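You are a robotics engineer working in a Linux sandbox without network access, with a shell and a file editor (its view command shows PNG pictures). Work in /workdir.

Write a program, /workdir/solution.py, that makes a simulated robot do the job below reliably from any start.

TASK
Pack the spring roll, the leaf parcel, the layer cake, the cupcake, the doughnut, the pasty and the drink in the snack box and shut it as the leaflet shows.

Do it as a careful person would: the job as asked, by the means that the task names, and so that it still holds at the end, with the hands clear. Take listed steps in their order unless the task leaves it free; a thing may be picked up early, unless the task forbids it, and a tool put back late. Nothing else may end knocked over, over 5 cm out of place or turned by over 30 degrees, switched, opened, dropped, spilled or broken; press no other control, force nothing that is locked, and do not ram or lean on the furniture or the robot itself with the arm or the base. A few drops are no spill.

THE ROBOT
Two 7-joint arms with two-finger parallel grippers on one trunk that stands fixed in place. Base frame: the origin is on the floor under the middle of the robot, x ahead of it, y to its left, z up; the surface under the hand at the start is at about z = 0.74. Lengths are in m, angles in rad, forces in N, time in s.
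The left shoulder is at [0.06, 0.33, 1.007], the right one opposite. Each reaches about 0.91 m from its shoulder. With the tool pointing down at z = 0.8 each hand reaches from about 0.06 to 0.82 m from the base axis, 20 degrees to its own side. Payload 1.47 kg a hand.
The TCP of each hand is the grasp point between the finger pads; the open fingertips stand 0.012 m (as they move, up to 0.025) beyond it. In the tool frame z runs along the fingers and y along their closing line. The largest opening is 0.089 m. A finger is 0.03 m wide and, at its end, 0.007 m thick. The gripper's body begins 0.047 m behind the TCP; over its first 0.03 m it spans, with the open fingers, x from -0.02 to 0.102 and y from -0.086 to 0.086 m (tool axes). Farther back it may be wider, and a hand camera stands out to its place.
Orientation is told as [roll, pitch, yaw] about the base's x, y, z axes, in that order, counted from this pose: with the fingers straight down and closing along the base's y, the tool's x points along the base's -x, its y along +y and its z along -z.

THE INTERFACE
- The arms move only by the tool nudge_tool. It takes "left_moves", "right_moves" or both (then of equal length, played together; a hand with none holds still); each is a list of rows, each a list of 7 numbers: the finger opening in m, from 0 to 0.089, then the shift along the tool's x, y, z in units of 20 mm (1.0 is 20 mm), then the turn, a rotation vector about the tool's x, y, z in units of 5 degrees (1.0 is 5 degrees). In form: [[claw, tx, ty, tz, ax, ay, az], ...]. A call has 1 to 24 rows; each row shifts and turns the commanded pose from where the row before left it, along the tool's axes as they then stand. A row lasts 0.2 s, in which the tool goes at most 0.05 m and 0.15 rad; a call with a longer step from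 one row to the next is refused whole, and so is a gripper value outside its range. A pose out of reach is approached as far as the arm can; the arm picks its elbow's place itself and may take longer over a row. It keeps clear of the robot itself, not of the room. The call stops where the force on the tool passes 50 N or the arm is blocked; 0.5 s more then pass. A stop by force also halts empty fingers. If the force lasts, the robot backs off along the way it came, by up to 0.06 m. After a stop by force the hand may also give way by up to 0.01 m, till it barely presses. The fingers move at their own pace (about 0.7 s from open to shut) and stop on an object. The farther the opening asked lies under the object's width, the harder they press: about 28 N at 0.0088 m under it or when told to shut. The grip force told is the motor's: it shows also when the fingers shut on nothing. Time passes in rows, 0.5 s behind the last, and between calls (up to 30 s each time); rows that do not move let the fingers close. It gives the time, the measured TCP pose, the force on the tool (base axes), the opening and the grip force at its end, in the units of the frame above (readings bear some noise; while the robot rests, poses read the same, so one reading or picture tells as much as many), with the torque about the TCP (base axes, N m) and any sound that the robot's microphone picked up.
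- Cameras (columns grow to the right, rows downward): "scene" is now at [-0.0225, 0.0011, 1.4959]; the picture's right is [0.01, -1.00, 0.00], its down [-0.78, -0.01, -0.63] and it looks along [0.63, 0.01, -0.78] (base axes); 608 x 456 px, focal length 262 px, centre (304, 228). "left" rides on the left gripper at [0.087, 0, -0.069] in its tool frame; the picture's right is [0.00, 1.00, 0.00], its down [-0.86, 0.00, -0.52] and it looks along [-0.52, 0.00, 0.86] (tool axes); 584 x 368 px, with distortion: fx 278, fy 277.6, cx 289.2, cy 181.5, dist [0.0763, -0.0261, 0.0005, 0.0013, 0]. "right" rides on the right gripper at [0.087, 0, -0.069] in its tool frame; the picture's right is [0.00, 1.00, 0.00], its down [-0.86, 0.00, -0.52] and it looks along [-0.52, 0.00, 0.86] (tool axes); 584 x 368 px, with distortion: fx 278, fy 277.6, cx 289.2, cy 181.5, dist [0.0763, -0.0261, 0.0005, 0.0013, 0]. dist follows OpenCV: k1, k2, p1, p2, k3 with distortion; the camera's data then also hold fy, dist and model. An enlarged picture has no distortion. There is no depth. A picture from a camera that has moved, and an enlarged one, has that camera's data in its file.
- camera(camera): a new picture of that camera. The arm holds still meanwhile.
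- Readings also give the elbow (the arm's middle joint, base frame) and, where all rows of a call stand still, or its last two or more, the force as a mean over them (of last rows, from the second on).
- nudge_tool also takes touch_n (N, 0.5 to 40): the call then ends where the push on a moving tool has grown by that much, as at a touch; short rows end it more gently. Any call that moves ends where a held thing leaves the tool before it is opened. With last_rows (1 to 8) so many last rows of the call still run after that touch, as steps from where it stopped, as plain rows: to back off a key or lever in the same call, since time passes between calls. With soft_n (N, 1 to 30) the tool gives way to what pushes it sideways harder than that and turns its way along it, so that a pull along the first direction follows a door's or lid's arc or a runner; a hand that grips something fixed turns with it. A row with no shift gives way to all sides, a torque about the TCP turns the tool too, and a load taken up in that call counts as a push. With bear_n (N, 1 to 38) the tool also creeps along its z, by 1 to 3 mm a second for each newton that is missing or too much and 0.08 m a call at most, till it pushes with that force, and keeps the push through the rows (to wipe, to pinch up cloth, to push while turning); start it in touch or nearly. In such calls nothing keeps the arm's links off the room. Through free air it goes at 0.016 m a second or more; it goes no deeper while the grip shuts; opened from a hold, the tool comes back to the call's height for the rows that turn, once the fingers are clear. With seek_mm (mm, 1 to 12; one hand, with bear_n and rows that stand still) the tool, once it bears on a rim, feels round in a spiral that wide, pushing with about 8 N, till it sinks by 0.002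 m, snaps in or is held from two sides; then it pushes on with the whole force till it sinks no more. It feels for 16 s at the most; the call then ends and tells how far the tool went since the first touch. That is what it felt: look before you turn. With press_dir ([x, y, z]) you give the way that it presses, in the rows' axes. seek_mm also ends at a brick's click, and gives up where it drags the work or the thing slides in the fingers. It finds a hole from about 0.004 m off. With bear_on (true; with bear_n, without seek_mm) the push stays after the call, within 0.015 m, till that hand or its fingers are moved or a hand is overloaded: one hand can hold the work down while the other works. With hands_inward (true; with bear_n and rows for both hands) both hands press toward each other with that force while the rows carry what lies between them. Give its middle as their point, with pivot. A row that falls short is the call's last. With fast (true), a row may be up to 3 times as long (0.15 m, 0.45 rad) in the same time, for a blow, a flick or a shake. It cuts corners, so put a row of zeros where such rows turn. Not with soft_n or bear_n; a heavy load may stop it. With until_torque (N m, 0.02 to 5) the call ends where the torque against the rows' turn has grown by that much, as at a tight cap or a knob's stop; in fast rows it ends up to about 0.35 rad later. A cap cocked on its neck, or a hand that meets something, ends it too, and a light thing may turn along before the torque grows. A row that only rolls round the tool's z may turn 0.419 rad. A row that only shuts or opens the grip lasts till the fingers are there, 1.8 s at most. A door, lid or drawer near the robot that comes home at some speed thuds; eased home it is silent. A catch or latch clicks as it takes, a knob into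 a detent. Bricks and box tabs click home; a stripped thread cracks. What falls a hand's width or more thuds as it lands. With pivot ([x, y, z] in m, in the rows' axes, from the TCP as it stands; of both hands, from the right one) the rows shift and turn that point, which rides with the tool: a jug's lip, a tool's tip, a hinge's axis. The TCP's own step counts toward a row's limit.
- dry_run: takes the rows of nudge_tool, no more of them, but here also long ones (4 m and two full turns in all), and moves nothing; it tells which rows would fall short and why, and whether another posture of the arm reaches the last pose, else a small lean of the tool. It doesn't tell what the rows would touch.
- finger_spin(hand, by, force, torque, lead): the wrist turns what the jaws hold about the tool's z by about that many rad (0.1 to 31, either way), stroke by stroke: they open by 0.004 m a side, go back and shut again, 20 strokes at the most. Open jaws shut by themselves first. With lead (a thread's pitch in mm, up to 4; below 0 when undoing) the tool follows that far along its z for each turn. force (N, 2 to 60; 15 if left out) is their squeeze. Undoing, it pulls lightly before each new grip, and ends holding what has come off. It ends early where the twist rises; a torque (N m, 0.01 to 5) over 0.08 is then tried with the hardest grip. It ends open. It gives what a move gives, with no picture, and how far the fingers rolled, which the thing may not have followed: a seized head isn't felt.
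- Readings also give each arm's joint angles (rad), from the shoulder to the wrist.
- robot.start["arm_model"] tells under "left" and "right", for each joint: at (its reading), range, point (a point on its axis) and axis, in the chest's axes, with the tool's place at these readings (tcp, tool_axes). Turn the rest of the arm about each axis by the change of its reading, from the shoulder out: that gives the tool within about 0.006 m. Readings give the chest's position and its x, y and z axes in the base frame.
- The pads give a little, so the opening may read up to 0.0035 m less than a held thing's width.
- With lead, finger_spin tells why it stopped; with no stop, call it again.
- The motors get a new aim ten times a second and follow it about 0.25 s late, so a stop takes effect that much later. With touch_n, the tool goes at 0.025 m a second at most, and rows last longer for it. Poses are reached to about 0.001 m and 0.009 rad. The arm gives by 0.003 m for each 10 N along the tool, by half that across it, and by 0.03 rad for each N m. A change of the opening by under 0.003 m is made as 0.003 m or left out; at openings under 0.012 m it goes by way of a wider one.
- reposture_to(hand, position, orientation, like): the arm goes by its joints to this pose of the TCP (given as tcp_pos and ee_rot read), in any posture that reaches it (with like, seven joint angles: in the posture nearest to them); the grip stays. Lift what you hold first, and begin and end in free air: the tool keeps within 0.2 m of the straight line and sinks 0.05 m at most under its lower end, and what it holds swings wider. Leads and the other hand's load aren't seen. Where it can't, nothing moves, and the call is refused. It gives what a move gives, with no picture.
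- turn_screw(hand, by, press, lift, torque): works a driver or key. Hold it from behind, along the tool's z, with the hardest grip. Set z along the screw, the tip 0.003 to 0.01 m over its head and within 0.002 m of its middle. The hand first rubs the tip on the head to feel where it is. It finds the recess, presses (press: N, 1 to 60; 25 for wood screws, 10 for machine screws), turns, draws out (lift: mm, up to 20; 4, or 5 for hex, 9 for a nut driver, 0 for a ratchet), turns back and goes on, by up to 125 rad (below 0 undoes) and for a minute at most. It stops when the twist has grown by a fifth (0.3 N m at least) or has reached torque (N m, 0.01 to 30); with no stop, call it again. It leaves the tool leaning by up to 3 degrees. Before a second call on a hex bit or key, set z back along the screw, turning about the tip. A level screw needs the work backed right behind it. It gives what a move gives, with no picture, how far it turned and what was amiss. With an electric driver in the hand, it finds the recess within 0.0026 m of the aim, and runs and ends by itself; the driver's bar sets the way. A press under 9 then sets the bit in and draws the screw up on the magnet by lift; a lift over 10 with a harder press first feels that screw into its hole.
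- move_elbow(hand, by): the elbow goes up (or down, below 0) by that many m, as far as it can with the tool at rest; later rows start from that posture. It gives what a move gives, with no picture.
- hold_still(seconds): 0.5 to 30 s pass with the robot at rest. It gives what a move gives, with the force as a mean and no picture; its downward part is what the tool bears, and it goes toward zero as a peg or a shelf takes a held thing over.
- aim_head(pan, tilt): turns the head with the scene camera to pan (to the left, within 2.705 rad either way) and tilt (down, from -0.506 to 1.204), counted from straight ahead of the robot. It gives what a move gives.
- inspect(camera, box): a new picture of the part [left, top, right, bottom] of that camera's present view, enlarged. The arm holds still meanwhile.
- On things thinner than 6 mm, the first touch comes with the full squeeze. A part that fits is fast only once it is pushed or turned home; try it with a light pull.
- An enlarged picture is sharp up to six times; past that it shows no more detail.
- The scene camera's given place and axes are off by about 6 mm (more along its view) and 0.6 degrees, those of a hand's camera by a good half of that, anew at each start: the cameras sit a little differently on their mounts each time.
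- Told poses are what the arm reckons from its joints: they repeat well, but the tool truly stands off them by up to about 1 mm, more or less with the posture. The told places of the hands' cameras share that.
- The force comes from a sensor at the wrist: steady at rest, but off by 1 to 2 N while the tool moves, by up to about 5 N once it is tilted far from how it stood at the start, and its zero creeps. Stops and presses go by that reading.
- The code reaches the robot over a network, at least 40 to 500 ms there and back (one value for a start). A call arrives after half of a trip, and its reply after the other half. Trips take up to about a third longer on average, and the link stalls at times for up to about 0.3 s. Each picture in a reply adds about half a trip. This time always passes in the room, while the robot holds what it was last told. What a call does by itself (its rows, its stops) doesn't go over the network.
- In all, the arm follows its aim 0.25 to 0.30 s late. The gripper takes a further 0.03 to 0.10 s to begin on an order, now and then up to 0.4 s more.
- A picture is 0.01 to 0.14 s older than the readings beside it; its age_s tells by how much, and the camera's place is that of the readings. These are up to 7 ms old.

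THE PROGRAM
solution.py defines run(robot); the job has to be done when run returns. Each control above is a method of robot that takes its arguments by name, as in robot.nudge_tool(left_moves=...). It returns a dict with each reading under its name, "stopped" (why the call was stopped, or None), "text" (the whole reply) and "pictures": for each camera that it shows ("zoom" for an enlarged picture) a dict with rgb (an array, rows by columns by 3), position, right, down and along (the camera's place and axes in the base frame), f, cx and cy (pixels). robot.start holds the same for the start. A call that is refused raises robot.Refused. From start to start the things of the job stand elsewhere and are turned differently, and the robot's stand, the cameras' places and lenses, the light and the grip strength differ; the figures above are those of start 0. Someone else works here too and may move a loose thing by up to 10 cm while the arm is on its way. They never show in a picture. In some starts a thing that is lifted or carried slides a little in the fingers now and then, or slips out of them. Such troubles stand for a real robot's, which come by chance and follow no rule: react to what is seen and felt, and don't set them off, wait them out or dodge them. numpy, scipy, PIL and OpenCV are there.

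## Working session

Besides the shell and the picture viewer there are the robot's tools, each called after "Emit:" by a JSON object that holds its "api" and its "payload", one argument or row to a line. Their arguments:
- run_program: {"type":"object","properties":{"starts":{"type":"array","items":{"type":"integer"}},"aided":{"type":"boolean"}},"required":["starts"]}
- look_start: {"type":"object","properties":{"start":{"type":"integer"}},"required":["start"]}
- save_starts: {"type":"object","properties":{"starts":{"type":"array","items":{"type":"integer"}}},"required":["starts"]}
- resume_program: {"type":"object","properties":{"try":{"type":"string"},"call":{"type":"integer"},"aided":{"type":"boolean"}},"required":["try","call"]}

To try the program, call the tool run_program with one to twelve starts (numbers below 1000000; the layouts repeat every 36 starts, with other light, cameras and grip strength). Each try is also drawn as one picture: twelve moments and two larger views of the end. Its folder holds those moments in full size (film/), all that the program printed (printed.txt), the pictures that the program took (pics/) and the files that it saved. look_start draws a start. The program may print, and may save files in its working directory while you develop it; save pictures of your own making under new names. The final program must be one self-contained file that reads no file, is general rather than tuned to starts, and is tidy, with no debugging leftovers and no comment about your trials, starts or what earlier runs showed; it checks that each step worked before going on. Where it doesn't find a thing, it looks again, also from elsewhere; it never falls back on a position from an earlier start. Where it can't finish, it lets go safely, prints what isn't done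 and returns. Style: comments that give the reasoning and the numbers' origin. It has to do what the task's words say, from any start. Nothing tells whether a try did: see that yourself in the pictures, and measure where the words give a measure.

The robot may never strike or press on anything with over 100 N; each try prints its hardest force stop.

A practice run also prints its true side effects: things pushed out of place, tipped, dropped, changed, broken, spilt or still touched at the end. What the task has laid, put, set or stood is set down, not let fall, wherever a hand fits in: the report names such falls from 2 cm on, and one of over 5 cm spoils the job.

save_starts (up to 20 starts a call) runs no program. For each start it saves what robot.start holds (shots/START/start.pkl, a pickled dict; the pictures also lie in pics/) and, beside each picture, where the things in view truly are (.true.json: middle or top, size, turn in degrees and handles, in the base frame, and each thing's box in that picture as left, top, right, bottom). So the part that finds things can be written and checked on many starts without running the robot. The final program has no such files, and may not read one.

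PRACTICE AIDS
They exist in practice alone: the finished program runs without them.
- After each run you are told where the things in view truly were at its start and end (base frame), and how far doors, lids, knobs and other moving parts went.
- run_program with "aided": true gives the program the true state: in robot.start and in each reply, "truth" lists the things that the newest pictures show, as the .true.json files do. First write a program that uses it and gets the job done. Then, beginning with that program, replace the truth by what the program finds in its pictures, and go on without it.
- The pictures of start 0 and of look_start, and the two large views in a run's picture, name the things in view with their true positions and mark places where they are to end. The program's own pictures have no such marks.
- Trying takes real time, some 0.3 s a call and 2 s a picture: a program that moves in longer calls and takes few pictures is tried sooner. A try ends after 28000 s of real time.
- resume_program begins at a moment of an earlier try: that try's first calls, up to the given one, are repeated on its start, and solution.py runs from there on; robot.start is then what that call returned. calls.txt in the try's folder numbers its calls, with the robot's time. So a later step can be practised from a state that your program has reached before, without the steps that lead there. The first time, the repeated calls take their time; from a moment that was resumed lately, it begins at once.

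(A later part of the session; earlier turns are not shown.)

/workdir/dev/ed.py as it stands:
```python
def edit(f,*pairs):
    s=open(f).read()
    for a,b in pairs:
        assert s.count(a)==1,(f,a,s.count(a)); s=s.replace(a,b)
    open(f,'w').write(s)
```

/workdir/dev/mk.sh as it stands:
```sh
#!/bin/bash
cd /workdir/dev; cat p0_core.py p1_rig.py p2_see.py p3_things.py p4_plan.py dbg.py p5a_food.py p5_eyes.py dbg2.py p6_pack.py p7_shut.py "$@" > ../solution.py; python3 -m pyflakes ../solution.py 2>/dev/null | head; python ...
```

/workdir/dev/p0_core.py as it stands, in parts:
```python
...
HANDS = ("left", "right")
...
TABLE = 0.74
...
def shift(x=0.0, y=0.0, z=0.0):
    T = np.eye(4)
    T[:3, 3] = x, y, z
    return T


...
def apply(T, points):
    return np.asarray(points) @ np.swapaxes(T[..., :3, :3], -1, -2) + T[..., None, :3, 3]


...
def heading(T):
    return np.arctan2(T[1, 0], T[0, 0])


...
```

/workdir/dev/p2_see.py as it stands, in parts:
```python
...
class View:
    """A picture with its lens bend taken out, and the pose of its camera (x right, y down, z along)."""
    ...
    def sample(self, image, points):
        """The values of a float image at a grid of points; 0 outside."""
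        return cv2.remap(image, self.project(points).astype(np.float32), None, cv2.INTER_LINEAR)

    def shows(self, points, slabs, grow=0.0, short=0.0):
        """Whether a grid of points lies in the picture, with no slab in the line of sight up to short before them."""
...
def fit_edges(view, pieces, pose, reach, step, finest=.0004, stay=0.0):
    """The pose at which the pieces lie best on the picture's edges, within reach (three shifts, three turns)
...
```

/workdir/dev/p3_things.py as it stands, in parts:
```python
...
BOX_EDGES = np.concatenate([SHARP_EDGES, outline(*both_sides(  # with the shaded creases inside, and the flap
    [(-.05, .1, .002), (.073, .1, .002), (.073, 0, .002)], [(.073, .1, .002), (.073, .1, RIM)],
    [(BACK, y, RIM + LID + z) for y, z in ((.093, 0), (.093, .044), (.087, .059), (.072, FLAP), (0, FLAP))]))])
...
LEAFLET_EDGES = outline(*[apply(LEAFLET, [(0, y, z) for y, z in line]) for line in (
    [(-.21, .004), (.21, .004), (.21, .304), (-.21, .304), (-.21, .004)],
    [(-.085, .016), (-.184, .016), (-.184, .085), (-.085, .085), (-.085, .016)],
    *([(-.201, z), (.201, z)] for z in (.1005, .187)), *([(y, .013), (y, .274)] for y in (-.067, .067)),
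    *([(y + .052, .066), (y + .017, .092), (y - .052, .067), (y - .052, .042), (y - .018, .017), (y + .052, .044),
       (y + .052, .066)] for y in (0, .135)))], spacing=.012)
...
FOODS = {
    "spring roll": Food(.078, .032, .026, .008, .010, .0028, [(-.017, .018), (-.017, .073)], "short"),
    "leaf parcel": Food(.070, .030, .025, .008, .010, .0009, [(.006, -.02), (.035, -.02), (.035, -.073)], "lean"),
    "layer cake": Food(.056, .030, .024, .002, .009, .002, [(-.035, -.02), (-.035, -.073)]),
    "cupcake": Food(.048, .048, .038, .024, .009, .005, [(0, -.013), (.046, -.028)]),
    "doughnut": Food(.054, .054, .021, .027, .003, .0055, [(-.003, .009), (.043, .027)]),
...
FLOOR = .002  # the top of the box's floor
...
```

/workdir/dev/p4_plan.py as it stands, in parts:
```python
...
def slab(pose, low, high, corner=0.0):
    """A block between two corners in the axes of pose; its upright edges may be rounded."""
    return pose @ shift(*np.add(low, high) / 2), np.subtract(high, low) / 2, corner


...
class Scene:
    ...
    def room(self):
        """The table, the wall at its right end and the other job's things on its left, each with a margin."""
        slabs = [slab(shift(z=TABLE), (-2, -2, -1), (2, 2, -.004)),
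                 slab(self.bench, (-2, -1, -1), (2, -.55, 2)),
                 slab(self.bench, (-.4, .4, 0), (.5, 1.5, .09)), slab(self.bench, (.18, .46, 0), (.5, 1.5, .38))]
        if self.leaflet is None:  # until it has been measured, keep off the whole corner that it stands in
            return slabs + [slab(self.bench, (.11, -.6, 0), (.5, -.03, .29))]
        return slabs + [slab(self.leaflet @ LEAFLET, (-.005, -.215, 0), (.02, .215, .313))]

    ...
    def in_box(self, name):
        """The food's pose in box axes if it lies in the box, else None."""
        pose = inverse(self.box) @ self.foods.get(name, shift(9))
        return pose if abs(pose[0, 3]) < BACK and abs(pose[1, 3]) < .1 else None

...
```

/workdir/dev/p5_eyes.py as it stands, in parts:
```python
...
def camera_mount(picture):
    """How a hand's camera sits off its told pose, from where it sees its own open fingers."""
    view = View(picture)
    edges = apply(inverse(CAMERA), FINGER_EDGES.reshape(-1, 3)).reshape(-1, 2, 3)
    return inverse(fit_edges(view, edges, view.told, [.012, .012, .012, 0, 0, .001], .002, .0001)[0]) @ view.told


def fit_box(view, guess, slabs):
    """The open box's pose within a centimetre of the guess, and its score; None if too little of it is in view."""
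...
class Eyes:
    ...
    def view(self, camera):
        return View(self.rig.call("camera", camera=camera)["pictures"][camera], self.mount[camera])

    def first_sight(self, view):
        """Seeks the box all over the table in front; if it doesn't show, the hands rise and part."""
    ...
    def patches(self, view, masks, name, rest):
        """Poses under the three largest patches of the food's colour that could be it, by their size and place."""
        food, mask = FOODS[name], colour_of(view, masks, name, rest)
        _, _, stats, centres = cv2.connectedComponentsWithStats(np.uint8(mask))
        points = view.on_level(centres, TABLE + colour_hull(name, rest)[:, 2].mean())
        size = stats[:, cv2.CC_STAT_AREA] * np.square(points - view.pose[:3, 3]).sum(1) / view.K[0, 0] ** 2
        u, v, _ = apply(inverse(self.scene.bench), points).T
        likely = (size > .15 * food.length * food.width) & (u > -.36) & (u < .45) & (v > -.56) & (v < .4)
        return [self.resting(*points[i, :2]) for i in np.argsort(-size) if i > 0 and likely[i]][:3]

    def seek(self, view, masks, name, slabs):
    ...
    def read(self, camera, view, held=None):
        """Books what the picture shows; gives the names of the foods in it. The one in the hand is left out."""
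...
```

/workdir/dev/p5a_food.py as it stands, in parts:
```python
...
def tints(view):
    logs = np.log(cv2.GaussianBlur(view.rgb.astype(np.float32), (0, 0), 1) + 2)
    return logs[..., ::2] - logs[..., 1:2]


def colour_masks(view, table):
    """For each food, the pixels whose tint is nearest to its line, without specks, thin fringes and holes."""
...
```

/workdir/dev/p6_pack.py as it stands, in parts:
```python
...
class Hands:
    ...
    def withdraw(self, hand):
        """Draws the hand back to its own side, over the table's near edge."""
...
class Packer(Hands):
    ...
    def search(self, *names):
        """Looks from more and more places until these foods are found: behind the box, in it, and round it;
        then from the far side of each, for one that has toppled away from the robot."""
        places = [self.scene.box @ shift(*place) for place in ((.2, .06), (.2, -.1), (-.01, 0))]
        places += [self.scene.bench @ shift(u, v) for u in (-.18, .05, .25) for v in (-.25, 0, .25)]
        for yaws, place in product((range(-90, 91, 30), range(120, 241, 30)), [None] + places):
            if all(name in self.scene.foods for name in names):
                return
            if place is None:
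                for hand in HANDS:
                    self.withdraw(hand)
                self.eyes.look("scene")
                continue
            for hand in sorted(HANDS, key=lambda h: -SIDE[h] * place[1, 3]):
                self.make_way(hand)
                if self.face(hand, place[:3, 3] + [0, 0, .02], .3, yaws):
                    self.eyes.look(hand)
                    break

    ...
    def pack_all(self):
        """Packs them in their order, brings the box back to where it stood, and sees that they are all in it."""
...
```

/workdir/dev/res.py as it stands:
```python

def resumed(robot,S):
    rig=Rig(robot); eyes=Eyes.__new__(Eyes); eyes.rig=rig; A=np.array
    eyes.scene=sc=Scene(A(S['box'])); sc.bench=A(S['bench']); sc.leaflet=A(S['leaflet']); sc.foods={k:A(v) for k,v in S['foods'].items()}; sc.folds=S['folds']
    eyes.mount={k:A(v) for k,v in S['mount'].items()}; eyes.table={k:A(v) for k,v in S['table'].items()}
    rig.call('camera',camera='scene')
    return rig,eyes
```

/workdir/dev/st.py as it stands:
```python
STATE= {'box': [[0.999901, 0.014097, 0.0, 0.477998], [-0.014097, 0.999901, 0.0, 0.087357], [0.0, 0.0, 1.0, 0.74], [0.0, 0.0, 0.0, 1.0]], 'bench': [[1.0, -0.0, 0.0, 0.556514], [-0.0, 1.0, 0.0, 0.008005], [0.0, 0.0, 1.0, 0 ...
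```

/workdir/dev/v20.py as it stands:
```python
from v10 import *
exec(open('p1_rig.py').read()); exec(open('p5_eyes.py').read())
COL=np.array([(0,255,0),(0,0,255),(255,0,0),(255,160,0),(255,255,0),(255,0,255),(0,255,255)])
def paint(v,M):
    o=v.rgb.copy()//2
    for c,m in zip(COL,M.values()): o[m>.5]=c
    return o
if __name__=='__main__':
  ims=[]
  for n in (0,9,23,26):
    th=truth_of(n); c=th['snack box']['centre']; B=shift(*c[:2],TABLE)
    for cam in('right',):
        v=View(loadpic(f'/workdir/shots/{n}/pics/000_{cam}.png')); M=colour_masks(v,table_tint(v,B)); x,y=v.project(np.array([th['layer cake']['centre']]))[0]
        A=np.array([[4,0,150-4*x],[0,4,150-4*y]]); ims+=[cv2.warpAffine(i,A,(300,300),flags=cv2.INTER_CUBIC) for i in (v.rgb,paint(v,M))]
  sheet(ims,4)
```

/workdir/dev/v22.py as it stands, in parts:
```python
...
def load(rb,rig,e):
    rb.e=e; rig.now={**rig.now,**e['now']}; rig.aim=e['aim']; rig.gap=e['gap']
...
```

```bash
cd /workdir/dev; cat dbg.py dbg2.py; cat v10.py | head -40; cat e32.py; cat p7_shut.py | tail -60; ls ../runs/070_start95/pics | head -20 | tr '\n' ' '
```

```text
import pickle
AM={'left': {'at': [1.38963, -0.52674, -0.99065, 2.23559, -0.45867, 1.25, -2.51851], 'range': [[-3.05433, 3.05433], [-2.02458, 2.05949], [-3.05433, 3.05433], [-0.05236, 3.15905], [-3.05433, 3.05433], [-1.65806, 3.10669], [-3.05433, 3.05433]], 'point': [[0.06, 0.33, 0.0], [0.06, 0.33, 0.0], [0.0335, 0.4749, 0.2533], [0.0811, 0.4583, 0.2678], [0.383, 0.2839, 0.2253], [0.383, 0.2839, 0.2253], [0.4446, 0.2396, 0.1282]], 'axis': [[0.0, 0.0, -1.0], [0.9836, 0.1802, 0.0], [0.0906, -0.4944, -0.8645], [0.4088, 0.81, -0.4204], [-0.7706, 0.5532, 0.3165], [0.5831, 0.8124, -0.0004], [0.0012, -0.0004, 1.0]], 'slides': [False, False, False, False, False, False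, False], 'tcp': [0.4444, 0.2397, -0.0216], 'tool_axes': [[-1.0, -0.0006, 0.0012], [-0.0006, 1.0, 0.0004], [-0.0012, 0.0004, -1.0]]}, 'right': {'at': [1.49802, -0.4016, -0.89448, 2.03104, -0.31643, 1.37706, -2.43578], 'range': [[-3.05433, 3.05433], [-2.02458, 2.05949], [-3.05433, 3.05433], [-0.05236, 3.15905], [-3.05433, 3.05433], [-1.65806, 3.10669], [-3.05433, 3.05433]], 'point': [[0.06, -0.33, 0.0], [0.06, -0.33, 0.0], [0.0517, -0.4442, 0.2697], [0.0947, -0.4171, 0.2825], [0.3768, -0.2081, 0.29], [0.3768, -0.2081, 0.29], [0.4349, -0.1586, 0.1932]], 'axis': [[0.0, 0.0, 1.0], [-0.9974, 0.0727, 0.0], [-0.0284, -0.3899, 0.9204], [-0.5721, 0.7614, 0.3049], [0.747, 0.6372, -0.1895], [-0.6491, 0.7607, -0.0007], [0.0028, 0.0015, -1.0]], 'slides': [False, False, False, False, False, False, False], 'tcp': [0.4353, -0.1583, 0.0434], 'tool_axes': [[-1.0, -0.0005, -0.0028], [-0.0005, 1.0, 0.0015], [0.0028, 0.0015, -1.0]]}}
TRUTH={}
_call=Rig.call
def _dbg_call(self,name,**a):
    try: r=_call(self,name,**a)
    except self.robot.Refused as e:
        print('   !! refused',name,str(e)[:200]); raise
    for t in r.get('truth') or []: TRUTH[t['name']]=t
    for l in r['text'].split('\n'):
        if any(k in l for k in('leant','stopped','sound','heard','short','reach')) and 'as much as was asked' not in l and 'left the tool' not in l: print('   !! t=%.0f'%r.get('t',-1),l[:l.find(';')][:110])
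    return r
Rig.call=_dbg_call
_init=Rig.__init__
def _dbg_init(self,robot):
    if 'arm_model' not in robot.start: robot.start['arm_model']=AM
    for t in robot.start.get('truth') or []: TRUTH[t['name']]=t
    _init(self,robot)
Rig.__init__=_dbg_init
def angs(rig,tag,cams=('scene',)):
    if not TRUTH: return
    for k in list(TRUTH):
        if 'now' in TRUTH[k]: del TRUTH[k]
    for c in cams: rig.call('camera',camera=c)
    g=lambda n:TRUTH.get('snack box '+n,{}).get('now')
    b=TRUTH.get('snack box',{})
    f=TRUTH.get('snack box tuck flap')
    if f: tag+=' [lid %.1f]'%np.degrees(np.arccos(min(1,(f['pivot'][2]-.811)/.145)))
    print(tag,'flap',g('tuck flap'),'W',g('left lid wing'),g('right lid wing'),'box',*b.get('centre')[:2],b.get('yaw'),b.get('tilt'),'F',*rig.now['left_force'],'|',*rig.now['right_force'])

def tell(self, name, tag):
    if name not in self.scene.foods: print('  ',tag,'not seen'); return
    P = inverse(self.scene.box) @ self.scene.foods[name]
    B = inverse(self.scene.bench) @ self.scene.box
    t=TRUTH.get(name); b=TRUTH.get('snack box'); x=''
    if t and b:
        TB=shift(*b['centre'][:2],TABLE)@turn(z=b['yaw']*DEG+np.pi/2); e=(inverse(TB)@np.r_[t['centre'],1])[:2]-P[:2,3]; eb=(TB-self.scene.box)[:2,3]
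        if np.abs(e).max()>.004: x+=' true+%s'%(e*1000).round()
        if np.abs(eb).max()>.003: x+=' box+%s'%(eb*1000).round()
        if t['tilt']>3: x+=' TILT %s'%t['tilt']
    f=FOODS[name]
    k=int(np.argmin([np.linalg.norm(P[:2,3]-g) for g in f.spots])); e=(P[:2,3]-f.spots[k])*1000; a=wrap(heading(P),np.pi)/DEG*(f.length>f.width)
    print(' '+tag[0]+(' %d,%d/%d'%(*e,a) if np.abs(e).max()>4 or abs(a)>5 else '')+x,end='' if k<len(f.spots)-1 else ' t%d\n'%self.rig.now['t'])


def report(eyes):
    if not TRUTH: return
    sc=eyes.scene; b=TRUTH['snack box']
    print('survey t%d box'%eyes.rig.now['t'],((sc.box[:2,3]-b['centre'][:2])*1e3).round(),*['%s %s'%(n[:4],('%.0f'%(np.linalg.norm(sc.foods[n][:2,3]-TRUTH[n]['centre'][:2])*1e3) if n in TRUTH else '?') if n in sc.foods else 'MISS') for n in FOODS])


LOG=[]
_view=Eyes.view
def _dbg_view(self,camera):
    import sys
    v=_view(self,camera); fs=[]; f=sys._getframe(1); L={}
    while f and len(fs)<3:
        if f.f_code.co_name not in('look',): fs.append(f.f_code.co_name); L={**{k:f.f_locals[k] for k in('name','stage','pose') if k in f.f_locals},**L}
        f=f.f_back
    sc=getattr(self,'scene',None); r=self.rig
    e=dict(tag=' '.join(fs[:2]+[str(L.get('name','')),str(L.get('stage',''))]),camera=camera,truth=dict(TRUTH),seen=[t['name'] for t in r.now.get('truth') or []],aim=dict(r.aim),gap=dict(r.gap),
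           now={k:x for k,x in r.now.items() if k not in('pictures','truth','arm_model')},scene=sc and dict(box=sc.box,bench=sc.bench,leaflet=sc.leaflet,foods=dict(sc.foods),folds=sc.folds))
    if fs[0]=='sag': e['grip']=L['pose']
    LOG.append(e); pickle.dump(LOG,open('log.pkl','wb'))
    return v
Eyes.view=_dbg_view
from data import *
from v7 import tbox
exec(open('p4_plan.py').read()); exec(open('p5a_food.py').read())
RUNS=['030_start0','030_start28','030_start1','030_start9']
def table_tint(v,bench):
    pts=apply(bench,np.dstack([*np.meshgrid(np.linspace(-.34,.3,120),np.linspace(-.5,.38,160)),np.zeros((160,120))]))
    return np.median(v.sample(tints(v),pts)[v.shows(pts,[])],0)
def setup(r):
    E=entries(r); B=tbox(E[0]); return E,{c:table_tint(View(loadpic(f'/workdir/runs/{r}/pics/000_{c}.png')),B) for c in('left','right','scene')}
def occl(e,n):
    sc=Scene(tbox(e)); sc.foods={k:true_pose(t) for k,t in e['truth'].items() if k in FOODS and k in e['seen']}
    c=e['camera']; return sc.tray()+sc.lid()+sc.food_slabs(n)+(finger_slabs(e['aim'][c],e['gap'][c]) if c!='scene' else [])
if __name__=='__main__':
    rows=[]; rng=np.random.default_rng(0); t0=time.time()
    for r in RUNS:
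        E,W=setup(r)
        for i,e in enumerate(E[:75]):
            v=view_of(e); M=colour_masks(v,W[e['camera']])
            for n in FOODS:
                if n not in e['seen'] or e['truth'][n]['tilt']>3: continue
                P=true_pose(e['truth'][n]); s=fit_food(v,M,n,P@shift(*rng.uniform(-.004,.004,2))@turn(z=rng.uniform(-.1,.1)),occl(e,n))
                d=s.pose[:3,3]-P[:3,3]; ray=P[:3,3]-v.pose[:3,3]; u=ray[:2]/np.linalg.norm(ray[:2])
                rows.append(dict(r=r,i=i,n=n,cam=e['camera'],tag=e['tag'],dist=np.linalg.norm(ray),slope=np.linalg.norm(ray[:2])/-ray[2],match=s.match,share=s.share,d=d[:2]*1e3,rad=d[:2]@u*1e3,loc=(inverse(P)@s.pose)[:2,3]*1e3,yaw=wrap(heading(s.pose)-heading(P),np.pi)/DEG))
    pickle.dump(rows,open('rows.pkl','wb')); print(len(rows),time.time()-t0)

def step(rig,h,g):
    t=rig.now['t']; r=rig.call('nudge_tool',**{h+'_moves':[[g,0,0,0,0,0,0]]}); rig.gap[h]=g
    return '%.1f>%.1f %.1fs f%.1f%s'%(g*1e3,r[h+'_width']*1e3,r['t']-t,r[h+'_finger_force'],' LEFT' if 'left the tool' in r['text'] else '')
def rest(rig,h,n=3):
    R=[rig.call('hold_still',seconds=.5) for _ in range(n)]
    return 'w%.1f F%.1f'%(R[-1][h+'_width']*1e3,np.mean([r[h+'_finger_force'] for r in R]))
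def run(robot):
    rig=Rig(robot); h='left'
    for g in (.045,.044,.043,.042,.041,.040):
      for d in (.0032,.0045,.006,.009):
        for k in range(5):
            step(rig,h,.06+k*.0007); 
            if d<.005: step(rig,h,g+d+.0032)
            print('T',g,d,' | '.join(step(rig,h,g+x) for x in (d,0)),rest(rig,h,2))
    step(rig,h,.06)
    print('\n'*3000)
        self.play({folder: fold}, "the flap")
        scene.folds = LID_HALF, WINGS_IN, FLAP_IN
        rig.fingers(**{holder: .016})
        rig.glide(holder, out, .015)
        self.withdraw(holder)
        self.play({folder: lower}, "the lid")
        rig.glide(folder, shift(z=.08) @ rig.aim[folder])
        scene.folds = 90 * DEG, 90 * DEG, 90 * DEG

    def looks_shut(self):
        self.make_way("right")
        self.rig.fingers(right=.089)
        top = apply(self.scene.box, [(-.02, 0, RIM)])[0]
        return self.face("right", top, .25, yaws=(0,)) and self.eyes.sees_shut("right")

    def press_lid(self):
        self.rig.fingers(right=.065)
        ways = np.array([[shift(z=up) @ lid_press(self.scene.box, LID_SHUT, 0, .065, about * DEG)[0] for up in (.08, 0)]
                         for about in (90, -90)])
        over, down = ways[self.get_to("right", ways, "the lid")]
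        self.rig.glide("right", down, touch_n=8)
        self.rig.glide("right", over)

    def shut(self):
        for hand in HANDS:
            self.withdraw(hand)
        self.fold_wings()
        self.tuck_flap()
        self.withdraw("right")
        if not self.looks_shut():
            self.press_lid()
            if not self.looks_shut():
                raise Stuck("the lid doesn't lie flush with its wings and flap inside")
        self.withdraw("right")


def let_go(rig):
    """Lowers a food that is still held until it rests, opens the fingers a little and draws them back."""
    for hand in HANDS:
        if rig.gap[hand] > .02 and not rig.empty(hand):
            rig.glide(hand, shift(z=TABLE + tip_depth(0) - rig.aim[hand][2, 3]) @ rig.aim[hand], touch_n=2)
        rig.fingers(**{hand: max(rig.gap[hand] + LOOSE, .03)})
        rig.glide(hand, rig.aim[hand] @ shift(z=-.08), touch_n=5)


def run(robot):
    rig, scene = Rig(robot), Scene(np.eye(4))
    try:
        eyes = Eyes(rig)
        scene, packer = eyes.scene, Packer(rig, eyes)
        packer.survey()
        report(eyes)  #D
        packer.pack_all()
        Shutter(rig, eyes).shut()
    except (Stuck, robot.Refused) as trouble:
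        let_go(rig)
        left_out = [name for name in FOODS if scene.in_box(name) is None]
        print(f"Stopped, as {trouble}. Not packed: {', '.join(left_out) or 'nothing'}. The box isn't shut.")
    else:
        print("All seven are in the box, and it is shut.")
000_left.json 000_left.png 000_right.json 000_right.png 000_scene.json 000_scene.png 004_right.json 004_right.png 008_right.json 008_right.png 010_left.json 010_left.png 014_scene.json 014_scene.png 017_right.json 017_right.png 022_left.json 022_left.png 031_left.json 031_left.png 
```

```bash
cd /workdir/dev; mkdir -p bak3; cp p*.py bak3/; python3 - <<'E'
from ed import edit
edit('p4_plan.py',('''        """The table, the wall at its right end and the other job's things on its left, each with a margin."""
''','''        """The table, the wall at its right end, and on its left the other job's rack, basket and leaflet."""
'''),('''                 slab(self.bench, (-2, -1, -1), (2, -.55, 2)),
                 slab(self.bench, (-.4, .4, 0), (.5, 1.5, .09)), slab(self.bench, (.18, .46, 0), (.5, 1.5, .38))]
''','''                 slab(self.bench, (-2, -1, -1), (2, -.55, 2))]
        slabs += [slab(self.bench, (u, v, 0), (.5, 1.5, top))
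                  for u, v, top in ((-.085, .4, .02), (-.07, .4, .06), (-.04, .4, .09), (.18, .46, .38))]
'''))
edit('p5_eyes.py',('''(u > -.36) & (u < .45) & (v > -.56) & (v < .4)
''','''(u > -.36) & (u < .45) & (v > -.56)
        likely &= v < np.where(u < -.085, .9, .4)  # a food may roll in front of the other job's things
'''))
edit('p6_pack.py',('''for u in (-.18, .05, .25) for v in (-.25, 0, .25)]
''','''for u in (-.18, .05, .25) for v in (-.25, 0, .25)]
        places += [self.scene.bench @ shift(-.18, v) for v in (.45, .65)]
'''))
E
cat > state2.py <<'E'
# state2.py RUN -> bench, mounts, table tints, leaflet from a run's first pictures
import sys,json,glob,re
src=''.join(l for f in 'p0_core p1_rig p2_see p3_things p4_plan p5a_food p5_eyes'.split() for l in open(f+'.py') if not l.rstrip().endswith('#D'))
exec(src)
from PIL import Image
def pic(p):
    d=json.load(open(p[:-4]+'.json')); d['rgb']=np.array(Image.open(p).convert('RGB')); return d
r='/workdir/runs/'+sys.argv[1]+'/pics/'
M={h:camera_mount(pic(r+f'000_{h}.png')) for h in HANDS}; M['scene']=np.eye(4)
B=fit_edges(View(pic(r+'000_scene.png')),BOX_EDGES,shift(.56,0,TABLE),[.2,.26,0,0,0,.15],.012)[0]
R=sorted(glob.glob(r+'*_right.png'))
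B=fit_box(View(pic(R[1]),M['right']),B,[])[0]
L=fit_edges(View(pic(R[2]),M['right']),LEAFLET_EDGES,B@shift(.19,-.33),[.09,.11,0,0,0,.22],.012)
top=apply(B,np.dstack([*np.mgrid[-.34:.3:.005,-.5:.38:.005],np.zeros((128,176))]))
W={}
for c in M:
    v=View(pic(r+f'000_{c}.png'),M[c]); W[c]=np.median(v.sample(tints(v),top)[v.shows(top,[])],0)
f=lambda x:{k:f(v) for k,v in x.items()} if isinstance(x,dict) else np.round(np.array(x,float),6).tolist()
print('\nSTATE=',f(dict(box=B,bench=B,leaflet=L[0],foods={},folds=(0,0,0),mount=M,table=W)))
print(B[:2,3],heading(B),L[1],file=sys.stderr)
E
python3 state2.py 070_start95 > st.py
cat > e33.py <<'E'

def run(robot):
    rig,eyes=resumed(robot,STATE); sc=eyes.scene
    sc.box=shift(.405,-.09,TABLE); sc.lost.add('drink')
    P=Packer(rig,eyes)
    for h in HANDS: P.withdraw(h)
    sc.box=eyes.first_sight(eyes.view('scene')); print(sc.box[:2,3])
    for n,f in FOODS.items():
        if n!='drink': sc.foods[n]=sc.box@shift(*f.spots[-1],FLOOR)
    P.fallen.add('drink')
    try:
        P.pack_all()
    except Stuck as e: print('STUCK',e)
    print({n:sc.in_box(n) is not None for n in FOODS})
E
./mk.sh res.py st.py e33.py
```

```text
[ 0.60370434 -0.0952215 ] 0.023437500000000017 0.31861141172710905
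```

Emit:
{"api": "resume_program", "payload": {
  "try": "070_start95",
  "call": 332,
  "aided": true
}}

```text
start 95: the program ran to its end; ended at 645 s after 67 calls; force stops 0; side effects: none; picture: runs/071_start95/film.png
truly, at the start (base frame, m): spring roll middle [0.545, -0.262, 0.753], turned -168.0 degrees; snack box inside top [0.609, -0.09, 0.742], turned -90.0 degrees; layer cake middle [0.445, -0.043, 0.752], turned -36.0 degrees; cupcake middle [0.618, 0.261, 0.759], turned 25.0 degrees; doughnut middle [0.636, 0.173, 0.751], turned 2.0 degrees; pasty middle [0.468, 0.166, 0.75], turned 70.0 degrees; drink middle [0.815, 0.105, 0.76], turned 123.0 degrees; snack box middle [0.605, -0.09, 0.741], turned -90.0 degrees; snack box tuck flap middle [0.679, -0.09, 0.988], turned to 0.0 degrees (shut 90.0, open 0.0); snack box right wall top middle [0.605, -0.194, 0.811], turned to 90.0 degrees (shut 90.0, open 0.0); snack box right lid wing middle [0.679, -0.214, 0.886], turned to 0.0 degrees (shut 90.0, open 0.0); snack box front wall middle [0.532, -0.09, 0.776], turned to 90.0 degrees (shut 90.0, open 0.0); snack box left lid wing middle [0.678, 0.035, 0.886], turned to 0.0 degrees (shut 90.0, open 0.0); snack box left wall top middle [0.605, 0.014, 0.811], turned to 90.0 degrees (shut 90.0, open 0.0); snack box lid middle [0.679, -0.09, 0.883], turned to 0.0 degrees (shut 90.0, open 0.0); snack box right inner wall middle [0.605, -0.191, 0.776], turned to 90.0 degrees (shut 90.0, open 0.0)
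truly, at the end (base frame, m): spring roll middle [0.388, 0.021, 0.755], turned 0.0 degrees; snack box inside top [0.409, -0.052, 0.742], turned -90.0 degrees; leaf parcel middle [0.439, -0.124, 0.754], turned 0.0 degrees; layer cake middle [0.369, -0.125, 0.754], turned -1.0 degrees; cupcake middle [0.449, -0.08, 0.761], turned -69.0 degrees; doughnut middle [0.447, -0.026, 0.753], turned -11.0 degrees; pasty middle [0.379, -0.034, 0.752], turned 0.0 degrees; drink middle [0.487, 0.39, 0.763], turned -42.0 degrees; snack box middle [0.405, -0.052, 0.741], turned -90.0 degrees; short teal divider middle [0.535, 0.405, 0.768], turned -90.0 degrees; long white divider middle [0.575, 0.405, 0.768], turned -90.0 degrees; divider rack middle [0.575, 0.405, 0.75], turned -90.0 degrees; long white divider middle [0.615, 0.405, 0.768], turned -90.0 degrees; pink gift box middle [0.62, 0.63, 0.763], turned -90.0 degrees; snack box right lid wing middle [0.479, -0.176, 0.886], turned to -0.0 degrees (shut 90.0, open 0.0); snack box right wall top middle [0.405, -0.155, 0.811], turned to 89.8 degrees (shut 90.0, open 0.0)
truly, parts that move: snack box tuck flap turns from 90 (shut) to 0 (open) degrees: 0 at the start, 0 to 0 on the way, -0 at the end; snack box right wall top turns from 90 (shut) to 0 (open) degrees: 90 at the start, 89.8 to 90 on the way, 89.8 at the end; snack box right lid wing turns from 90 (shut) to 0 (open) degrees: 0 at the start, 0 to 0 on the way, -0 at the end; snack box front wall turns from 90 (shut) to 0 (open) degrees: 90 at the start, 90 to 90 on the way, 90 at the end; snack box left lid wing turns from 90 (shut) to 0 (open) degrees: 0 at the start, 0 to 0 on the way, -0 at the end; snack box left wall top turns from 90 (shut) to 0 (open) degrees: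 90 at the start, 90 to 90.1 on the way, 90 at the end; snack box lid turns from 90 (shut) to 0 (open) degrees: 0 at the start, -0.2 to 0 on the way, -0.2 at the end; snack box right inner wall turns from 90 (shut) to 0 (open) degrees: 90 at the start, 90 to 90.5 on the way, 90.4 at the end
[ 0.39838201 -0.06974645]
STUCK the drink can't be found
{'spring roll': True, 'leaf parcel': True, 'layer cake': True, 'cupcake': True, 'doughnut': True, 'pasty': True, 'drink': False}
```

```bash
cd /workdir; ls runs/071_start95 runs/071_start95/pics | tr '\n' ' '; cat dev/v23.py; python3 - <<'E'
from PIL import Image
import glob
fs=sorted(glob.glob('/workdir/runs/071_start95/pics/*_left.png'))[-12:]
print(fs)
W=584;H=368
im=Image.new('RGB',(W*3,H*4))
for i,f in enumerate(fs):
    im.paste(Image.open(f),((i%3)*W,(i//3)*H))
im.save('/workdir/pics/a.png')
E
```

```text
runs/071_start95: calls.txt film film.png log.pkl pics printed.txt solution.py  runs/071_start95/pics: 378_scene.json 378_scene.png 380_scene.json 380_scene.png 381_scene.json 381_scene.png 384_right.json 384_right.png 386_right.json 386_right.png 389_right.json 389_right.png 391_right.json 391_right.png 393_right.json 393_right.png 396_left.json 396_left.png 399_right.json 399_right.png 402_right.json 402_right.png 405_left.json 405_left.png 408_right.json 408_right.png 410_right.json 410_right.png 413_left.json 413_left.png 415_left.json 415_left.png 417_left.json 417_left.png 418_scene.json 418_scene.png 420_right.json 420_right.png 422_right.json 422_right.png 426_right.json 426_right.png 429_right.json 429_right.png 432_left.json 432_left.png 435_right.json 435_right.png 438_right.json 438_right.png 441_left.json 441_left.png 444_left.json 444_left.png 446_left.json 446_left.png from v20 import *
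ims=[]; cache={}
for a in sys.argv[1:]:
    r,i=a.split(':'); r=r if '_' in r else '030_start'+r
    if r not in cache: cache[r]=setup(r)
    E,W=cache[r]; e=E[int(i)]; v=view_of(e); M=colour_masks(v,W[e['camera']])
    im=np.hstack([v.rgb,paint(v,M)]); im=cv2.resize(im,None,fx=.68,fy=.68,interpolation=cv2.INTER_AREA); cv2.putText(im,a+' '+e['tag'],(3,12),0,.45,(255,255,0)); ims.append(im)
sheet(ims,2)
['/workdir/runs/071_start95/pics/396_left.png', '/workdir/runs/071_start95/pics/405_left.png', '/workdir/runs/071_start95/pics/413_left.png', '/workdir/runs/071_start95/pics/415_left.png', '/workdir/runs/071_start95/pics/417_left.png', '/workdir/runs/071_start95/pics/432_left.png', '/workdir/runs/071_start95/pics/441_left.png', '/workdir/runs/071_start95/pics/444_left.png', '/workdir/runs/071_start95/pics/446_left.png']
```

View /workdir/pics/a.png

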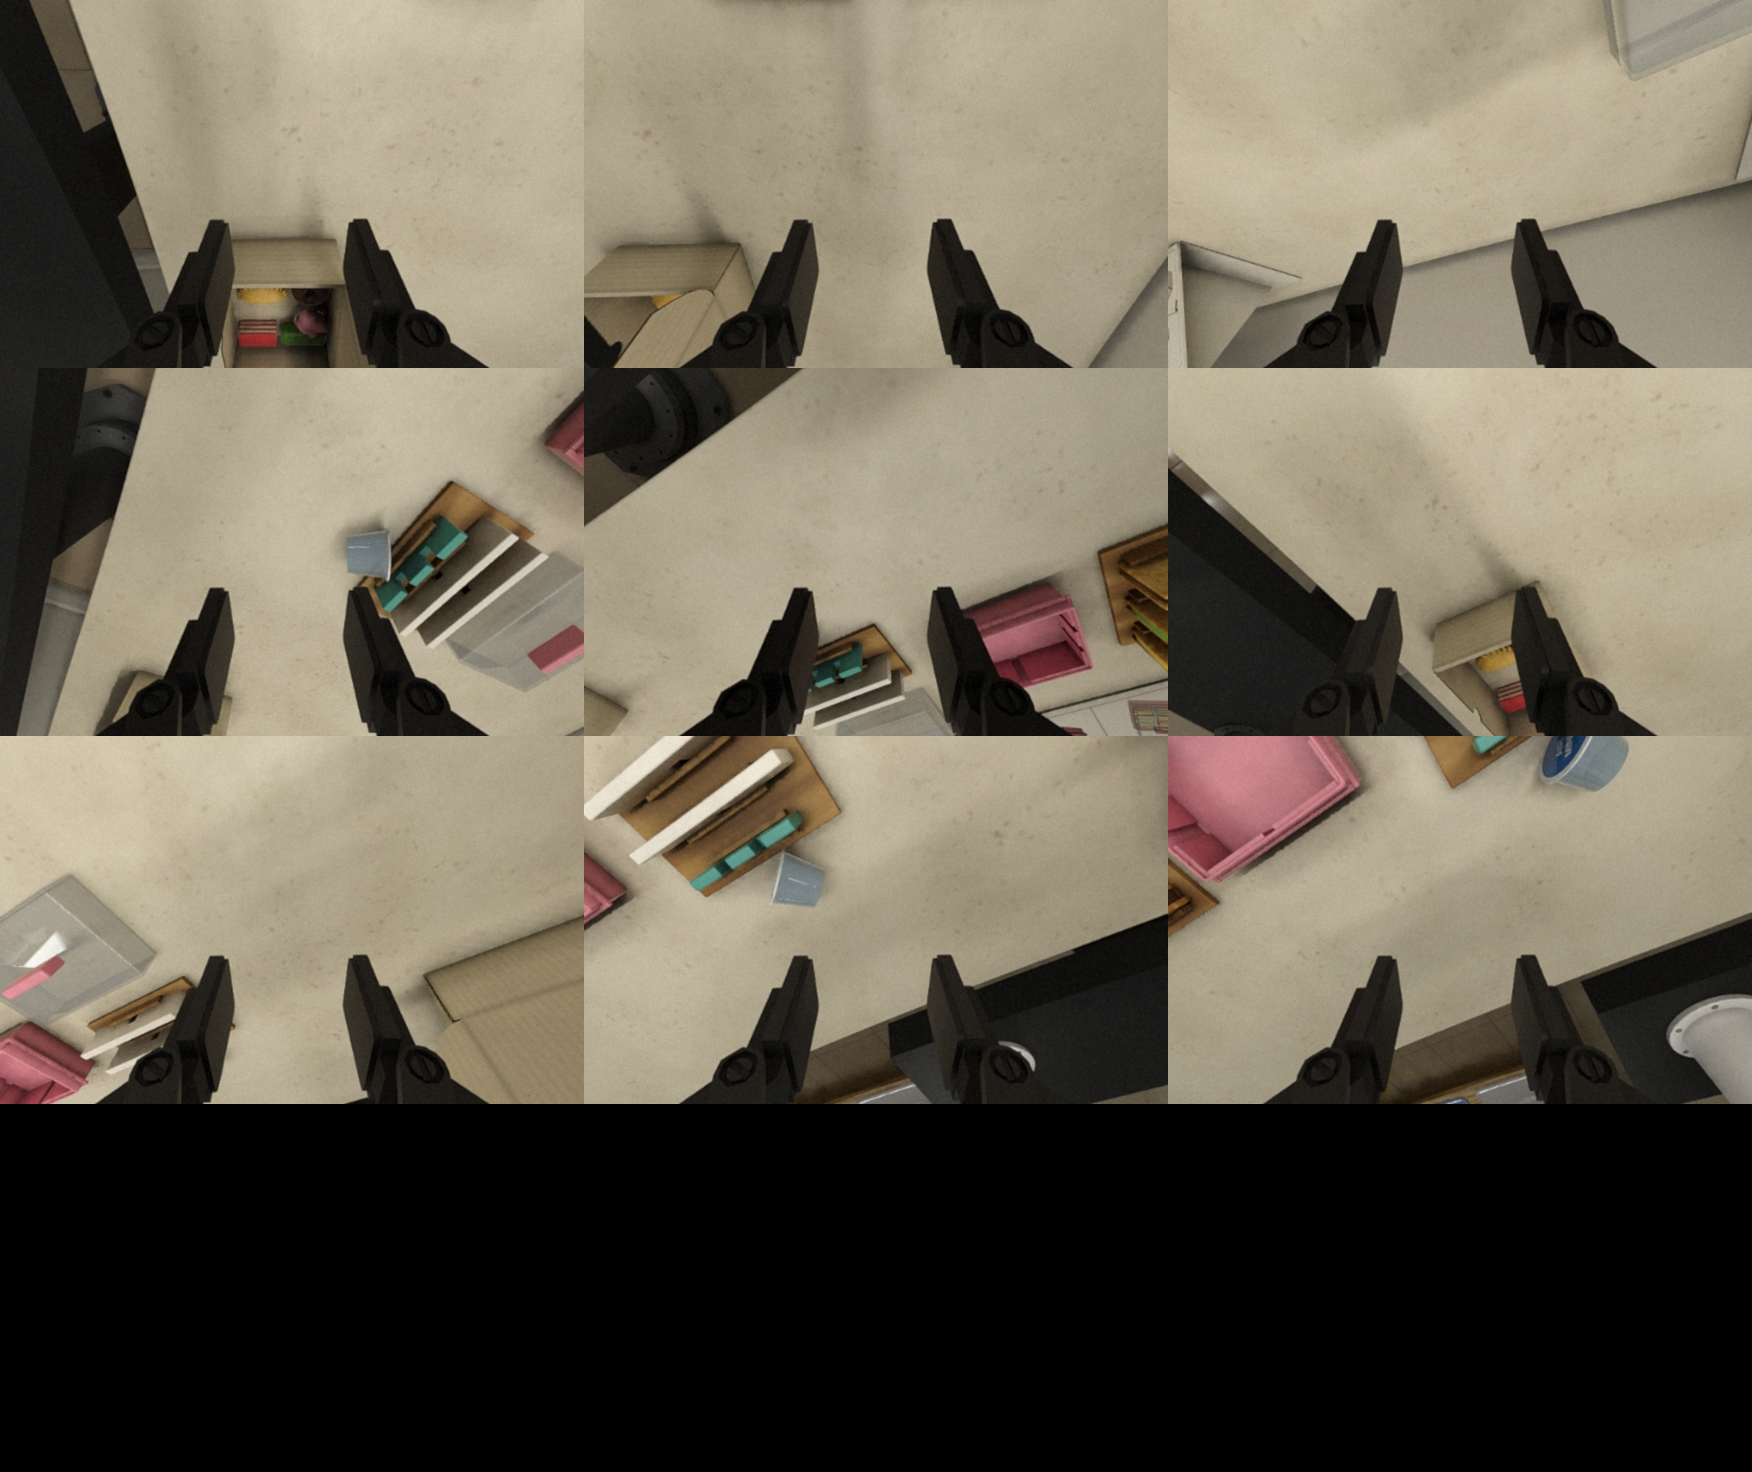

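```bash
cd /workdir/dev; cat > off.py <<'E'
import sys,json,glob,re,pickle,time
src=''.join(l for f in 'p0_core p1_rig p2_see p3_things p4_plan p5a_food p5_eyes p6_pack'.split() for l in open('/workdir/dev/'+f+'.py') if not l.rstrip().endswith('#D'))
exec(src)
from PIL import Image
def pic(p):
    d=json.load(open(p[:-4]+'.json')); d['rgb']=np.array(Image.open(p).convert('RGB')); return d
def tables(run,B):
    r='/workdir/runs/'+run+'/pics/'; top=apply(B,np.dstack([*np.mgrid[-.34:.3:.005,-.5:.38:.005],np.zeros((128,176))])); W={}
    for c in('left','right','scene'):
        v=View(pic(r+f'000_{c}.png')); W[c]=np.median(v.sample(tints(v),top)[v.shows(top,[])],0)
    return W
E
python3 - <<'E'
from off import *
exec(open('st.py').read())
ims=[]
for f,box in (('415_left',(300,120,460,260)),('444_left',(140,70,300,210)),('446_left',(330,0,490,140)),('418_scene',(190,240,270,310))):
    v=View(pic(f'/workdir/runs/071_start95/pics/{f}.png')); c=f.split('_')[1]
    t=tints(v)-np.float32(STATE['table'][c]); M=colour_masks(v,STATE['table'][c])
    x0,y0,x1,y1=box
    g=lambda a:cv2.resize(np.uint8(np.clip(a,0,255))[y0:y1,x0:x1],(400,350),interpolation=cv2.INTER_NEAREST)
    G=lambda a:np.dstack([a]*3)
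    ims.append(np.hstack([g(v.rgb),g(G(M['drink']*255)),g(G(-t[...,0]*640)),g(G(t[...,1]*640))]))
Image.fromarray(np.vstack(ims)).save('../pics/a.png')
E
grep -l -i "toppled\|TILT" ../runs/*/printed.txt | head -20; sed -n 1,200p p2_see.py | head -70
```

```text
../runs/003_start0/printed.txt
../runs/004_start0/printed.txt
../runs/005_start0/printed.txt
../runs/006_start0/printed.txt
../runs/017_start13/printed.txt
../runs/021_start1/printed.txt
../runs/021_start13/printed.txt
../runs/022_start1/printed.txt
../runs/024_start13/printed.txt
../runs/025_start13/printed.txt
../runs/027_start13/printed.txt
../runs/032_start9/printed.txt
../runs/033_start9/printed.txt
../runs/044_start52/printed.txt
../runs/047_start48/printed.txt
../runs/048_start13/printed.txt
../runs/048_start9/printed.txt
../runs/050_start52/printed.txt
../runs/051_start52/printed.txt
../runs/052_start54/printed.txt


# ---------------------------------------------------------------- pictures

class View:
    """A picture with its lens bend taken out, and the pose of its camera (x right, y down, z along)."""

    def __init__(self, picture, mount=np.eye(4)):
        self.rgb = np.ascontiguousarray(picture["rgb"])
        f = picture["f"]
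        self.K = np.array([[f, 0, picture["cx"] - .5], [0, picture.get("fy", f), picture["cy"] - .5], [0, 0, 1]])
        self.frame = np.ones(self.rgb.shape[:2], np.float32)  # 1 where there is picture
        if picture.get("dist") is not None:
            bend = np.array(picture["dist"])
            self.rgb, self.frame = (cv2.undistort(image, self.K, bend) for image in (self.rgb, self.frame))
        self.frame = cv2.erode(self.frame, np.ones((5, 5)), borderValue=0)
        self.told = shift(*picture["position"])
        self.told[:3, :3] = np.transpose([picture["right"], picture["down"], picture["along"]])
        self.pose = self.told @ mount
        self.slopes = {}

    def project(self, points):
        """Columns and rows of these points; those behind the camera land far outside."""
        X = (points - self.pose[:3, 3]) @ self.pose[:3, :3]
        return (X @ self.K.T)[..., :2] / np.maximum(X[..., 2:], 1e-3)

    def on_level(self, pixels, z):
        rays = np.c_[pixels, np.ones(len(pixels))] @ (self.pose[:3, :3] @ inverse(self.K)).T
        return self.pose[:3, 3] + rays * (z - self.pose[2, 3]) / np.minimum(rays[:, 2:], -1e-3)

    def sample(self, image, points):
        """The values of a float image at a grid of points; 0 outside."""
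        return cv2.remap(image, self.project(points).astype(np.float32), None, cv2.INTER_LINEAR)

    def shows(self, points, slabs, grow=0.0, short=0.0):
        """Whether a grid of points lies in the picture, with no slab in the line of sight up to short before them."""
        clear = self.sample(self.frame, points) > .99
        rays = points - self.pose[:3, 3]
        end = 1 - short / np.linalg.norm(rays, axis=-1)
        for pose, half, _ in slabs:
            origin, ray = (self.pose[:3, 3] - pose[:3, 3]) @ pose[:3, :3], rays @ pose[:3, :3] + 1e-12
            middle, reach = -origin / ray, (half + grow) / np.abs(ray)
            clear &= np.maximum((middle - reach).max(-1), 0) > np.minimum((middle + reach).min(-1), end)
        return clear

    def edge_strength(self, pixels, normals, blur):
        """0 to 1: how sharply the brightness changes across the given lines, blur pixels round them."""
        if blur not in self.slopes:
            grey = cv2.GaussianBlur(np.log(self.rgb.mean(2, dtype=np.float32) + 12), (0, 0), .8)
            gx, gy = np.gradient(grey)[::-1]
            size = gx * gx + gy * gy + .02 ** 2  # 2 % a pixel is about the grain: weaker slopes fade out
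            tensor = np.dstack([gx * gx - gy * gy, 2 * gx * gy]) / size[..., None]  # by the doubled angle
            weighted = tensor * np.minimum(size, .15 ** 2)[..., None] ** .25 / .15 ** .5
            self.slopes[blur] = cv2.GaussianBlur(weighted, (0, 0), blur)
        T = cv2.remap(self.slopes[blur], pixels.astype(np.float32), None, cv2.INTER_LINEAR)
        nx, ny = normals[..., 0], normals[..., 1]
        return (T[..., 0] * (nx * nx - ny * ny) + T[..., 1] * 2 * nx * ny) / (nx * nx + ny * ny + 1e-12)


def outline(*lines, spacing=.008):
    """Short pieces (N, 2, 3) along these chains of corners."""
    pieces = []
    for line in map(np.array, lines):
        for a, b in zip(line, line[1:]):
            points = np.linspace(a, b, max(2, round(np.linalg.norm(b - a) / spacing) + 1))
            pieces += list(zip(points, points[1:]))
    return np.array(pieces)


def edge_score(view, pieces, poses, size):
```

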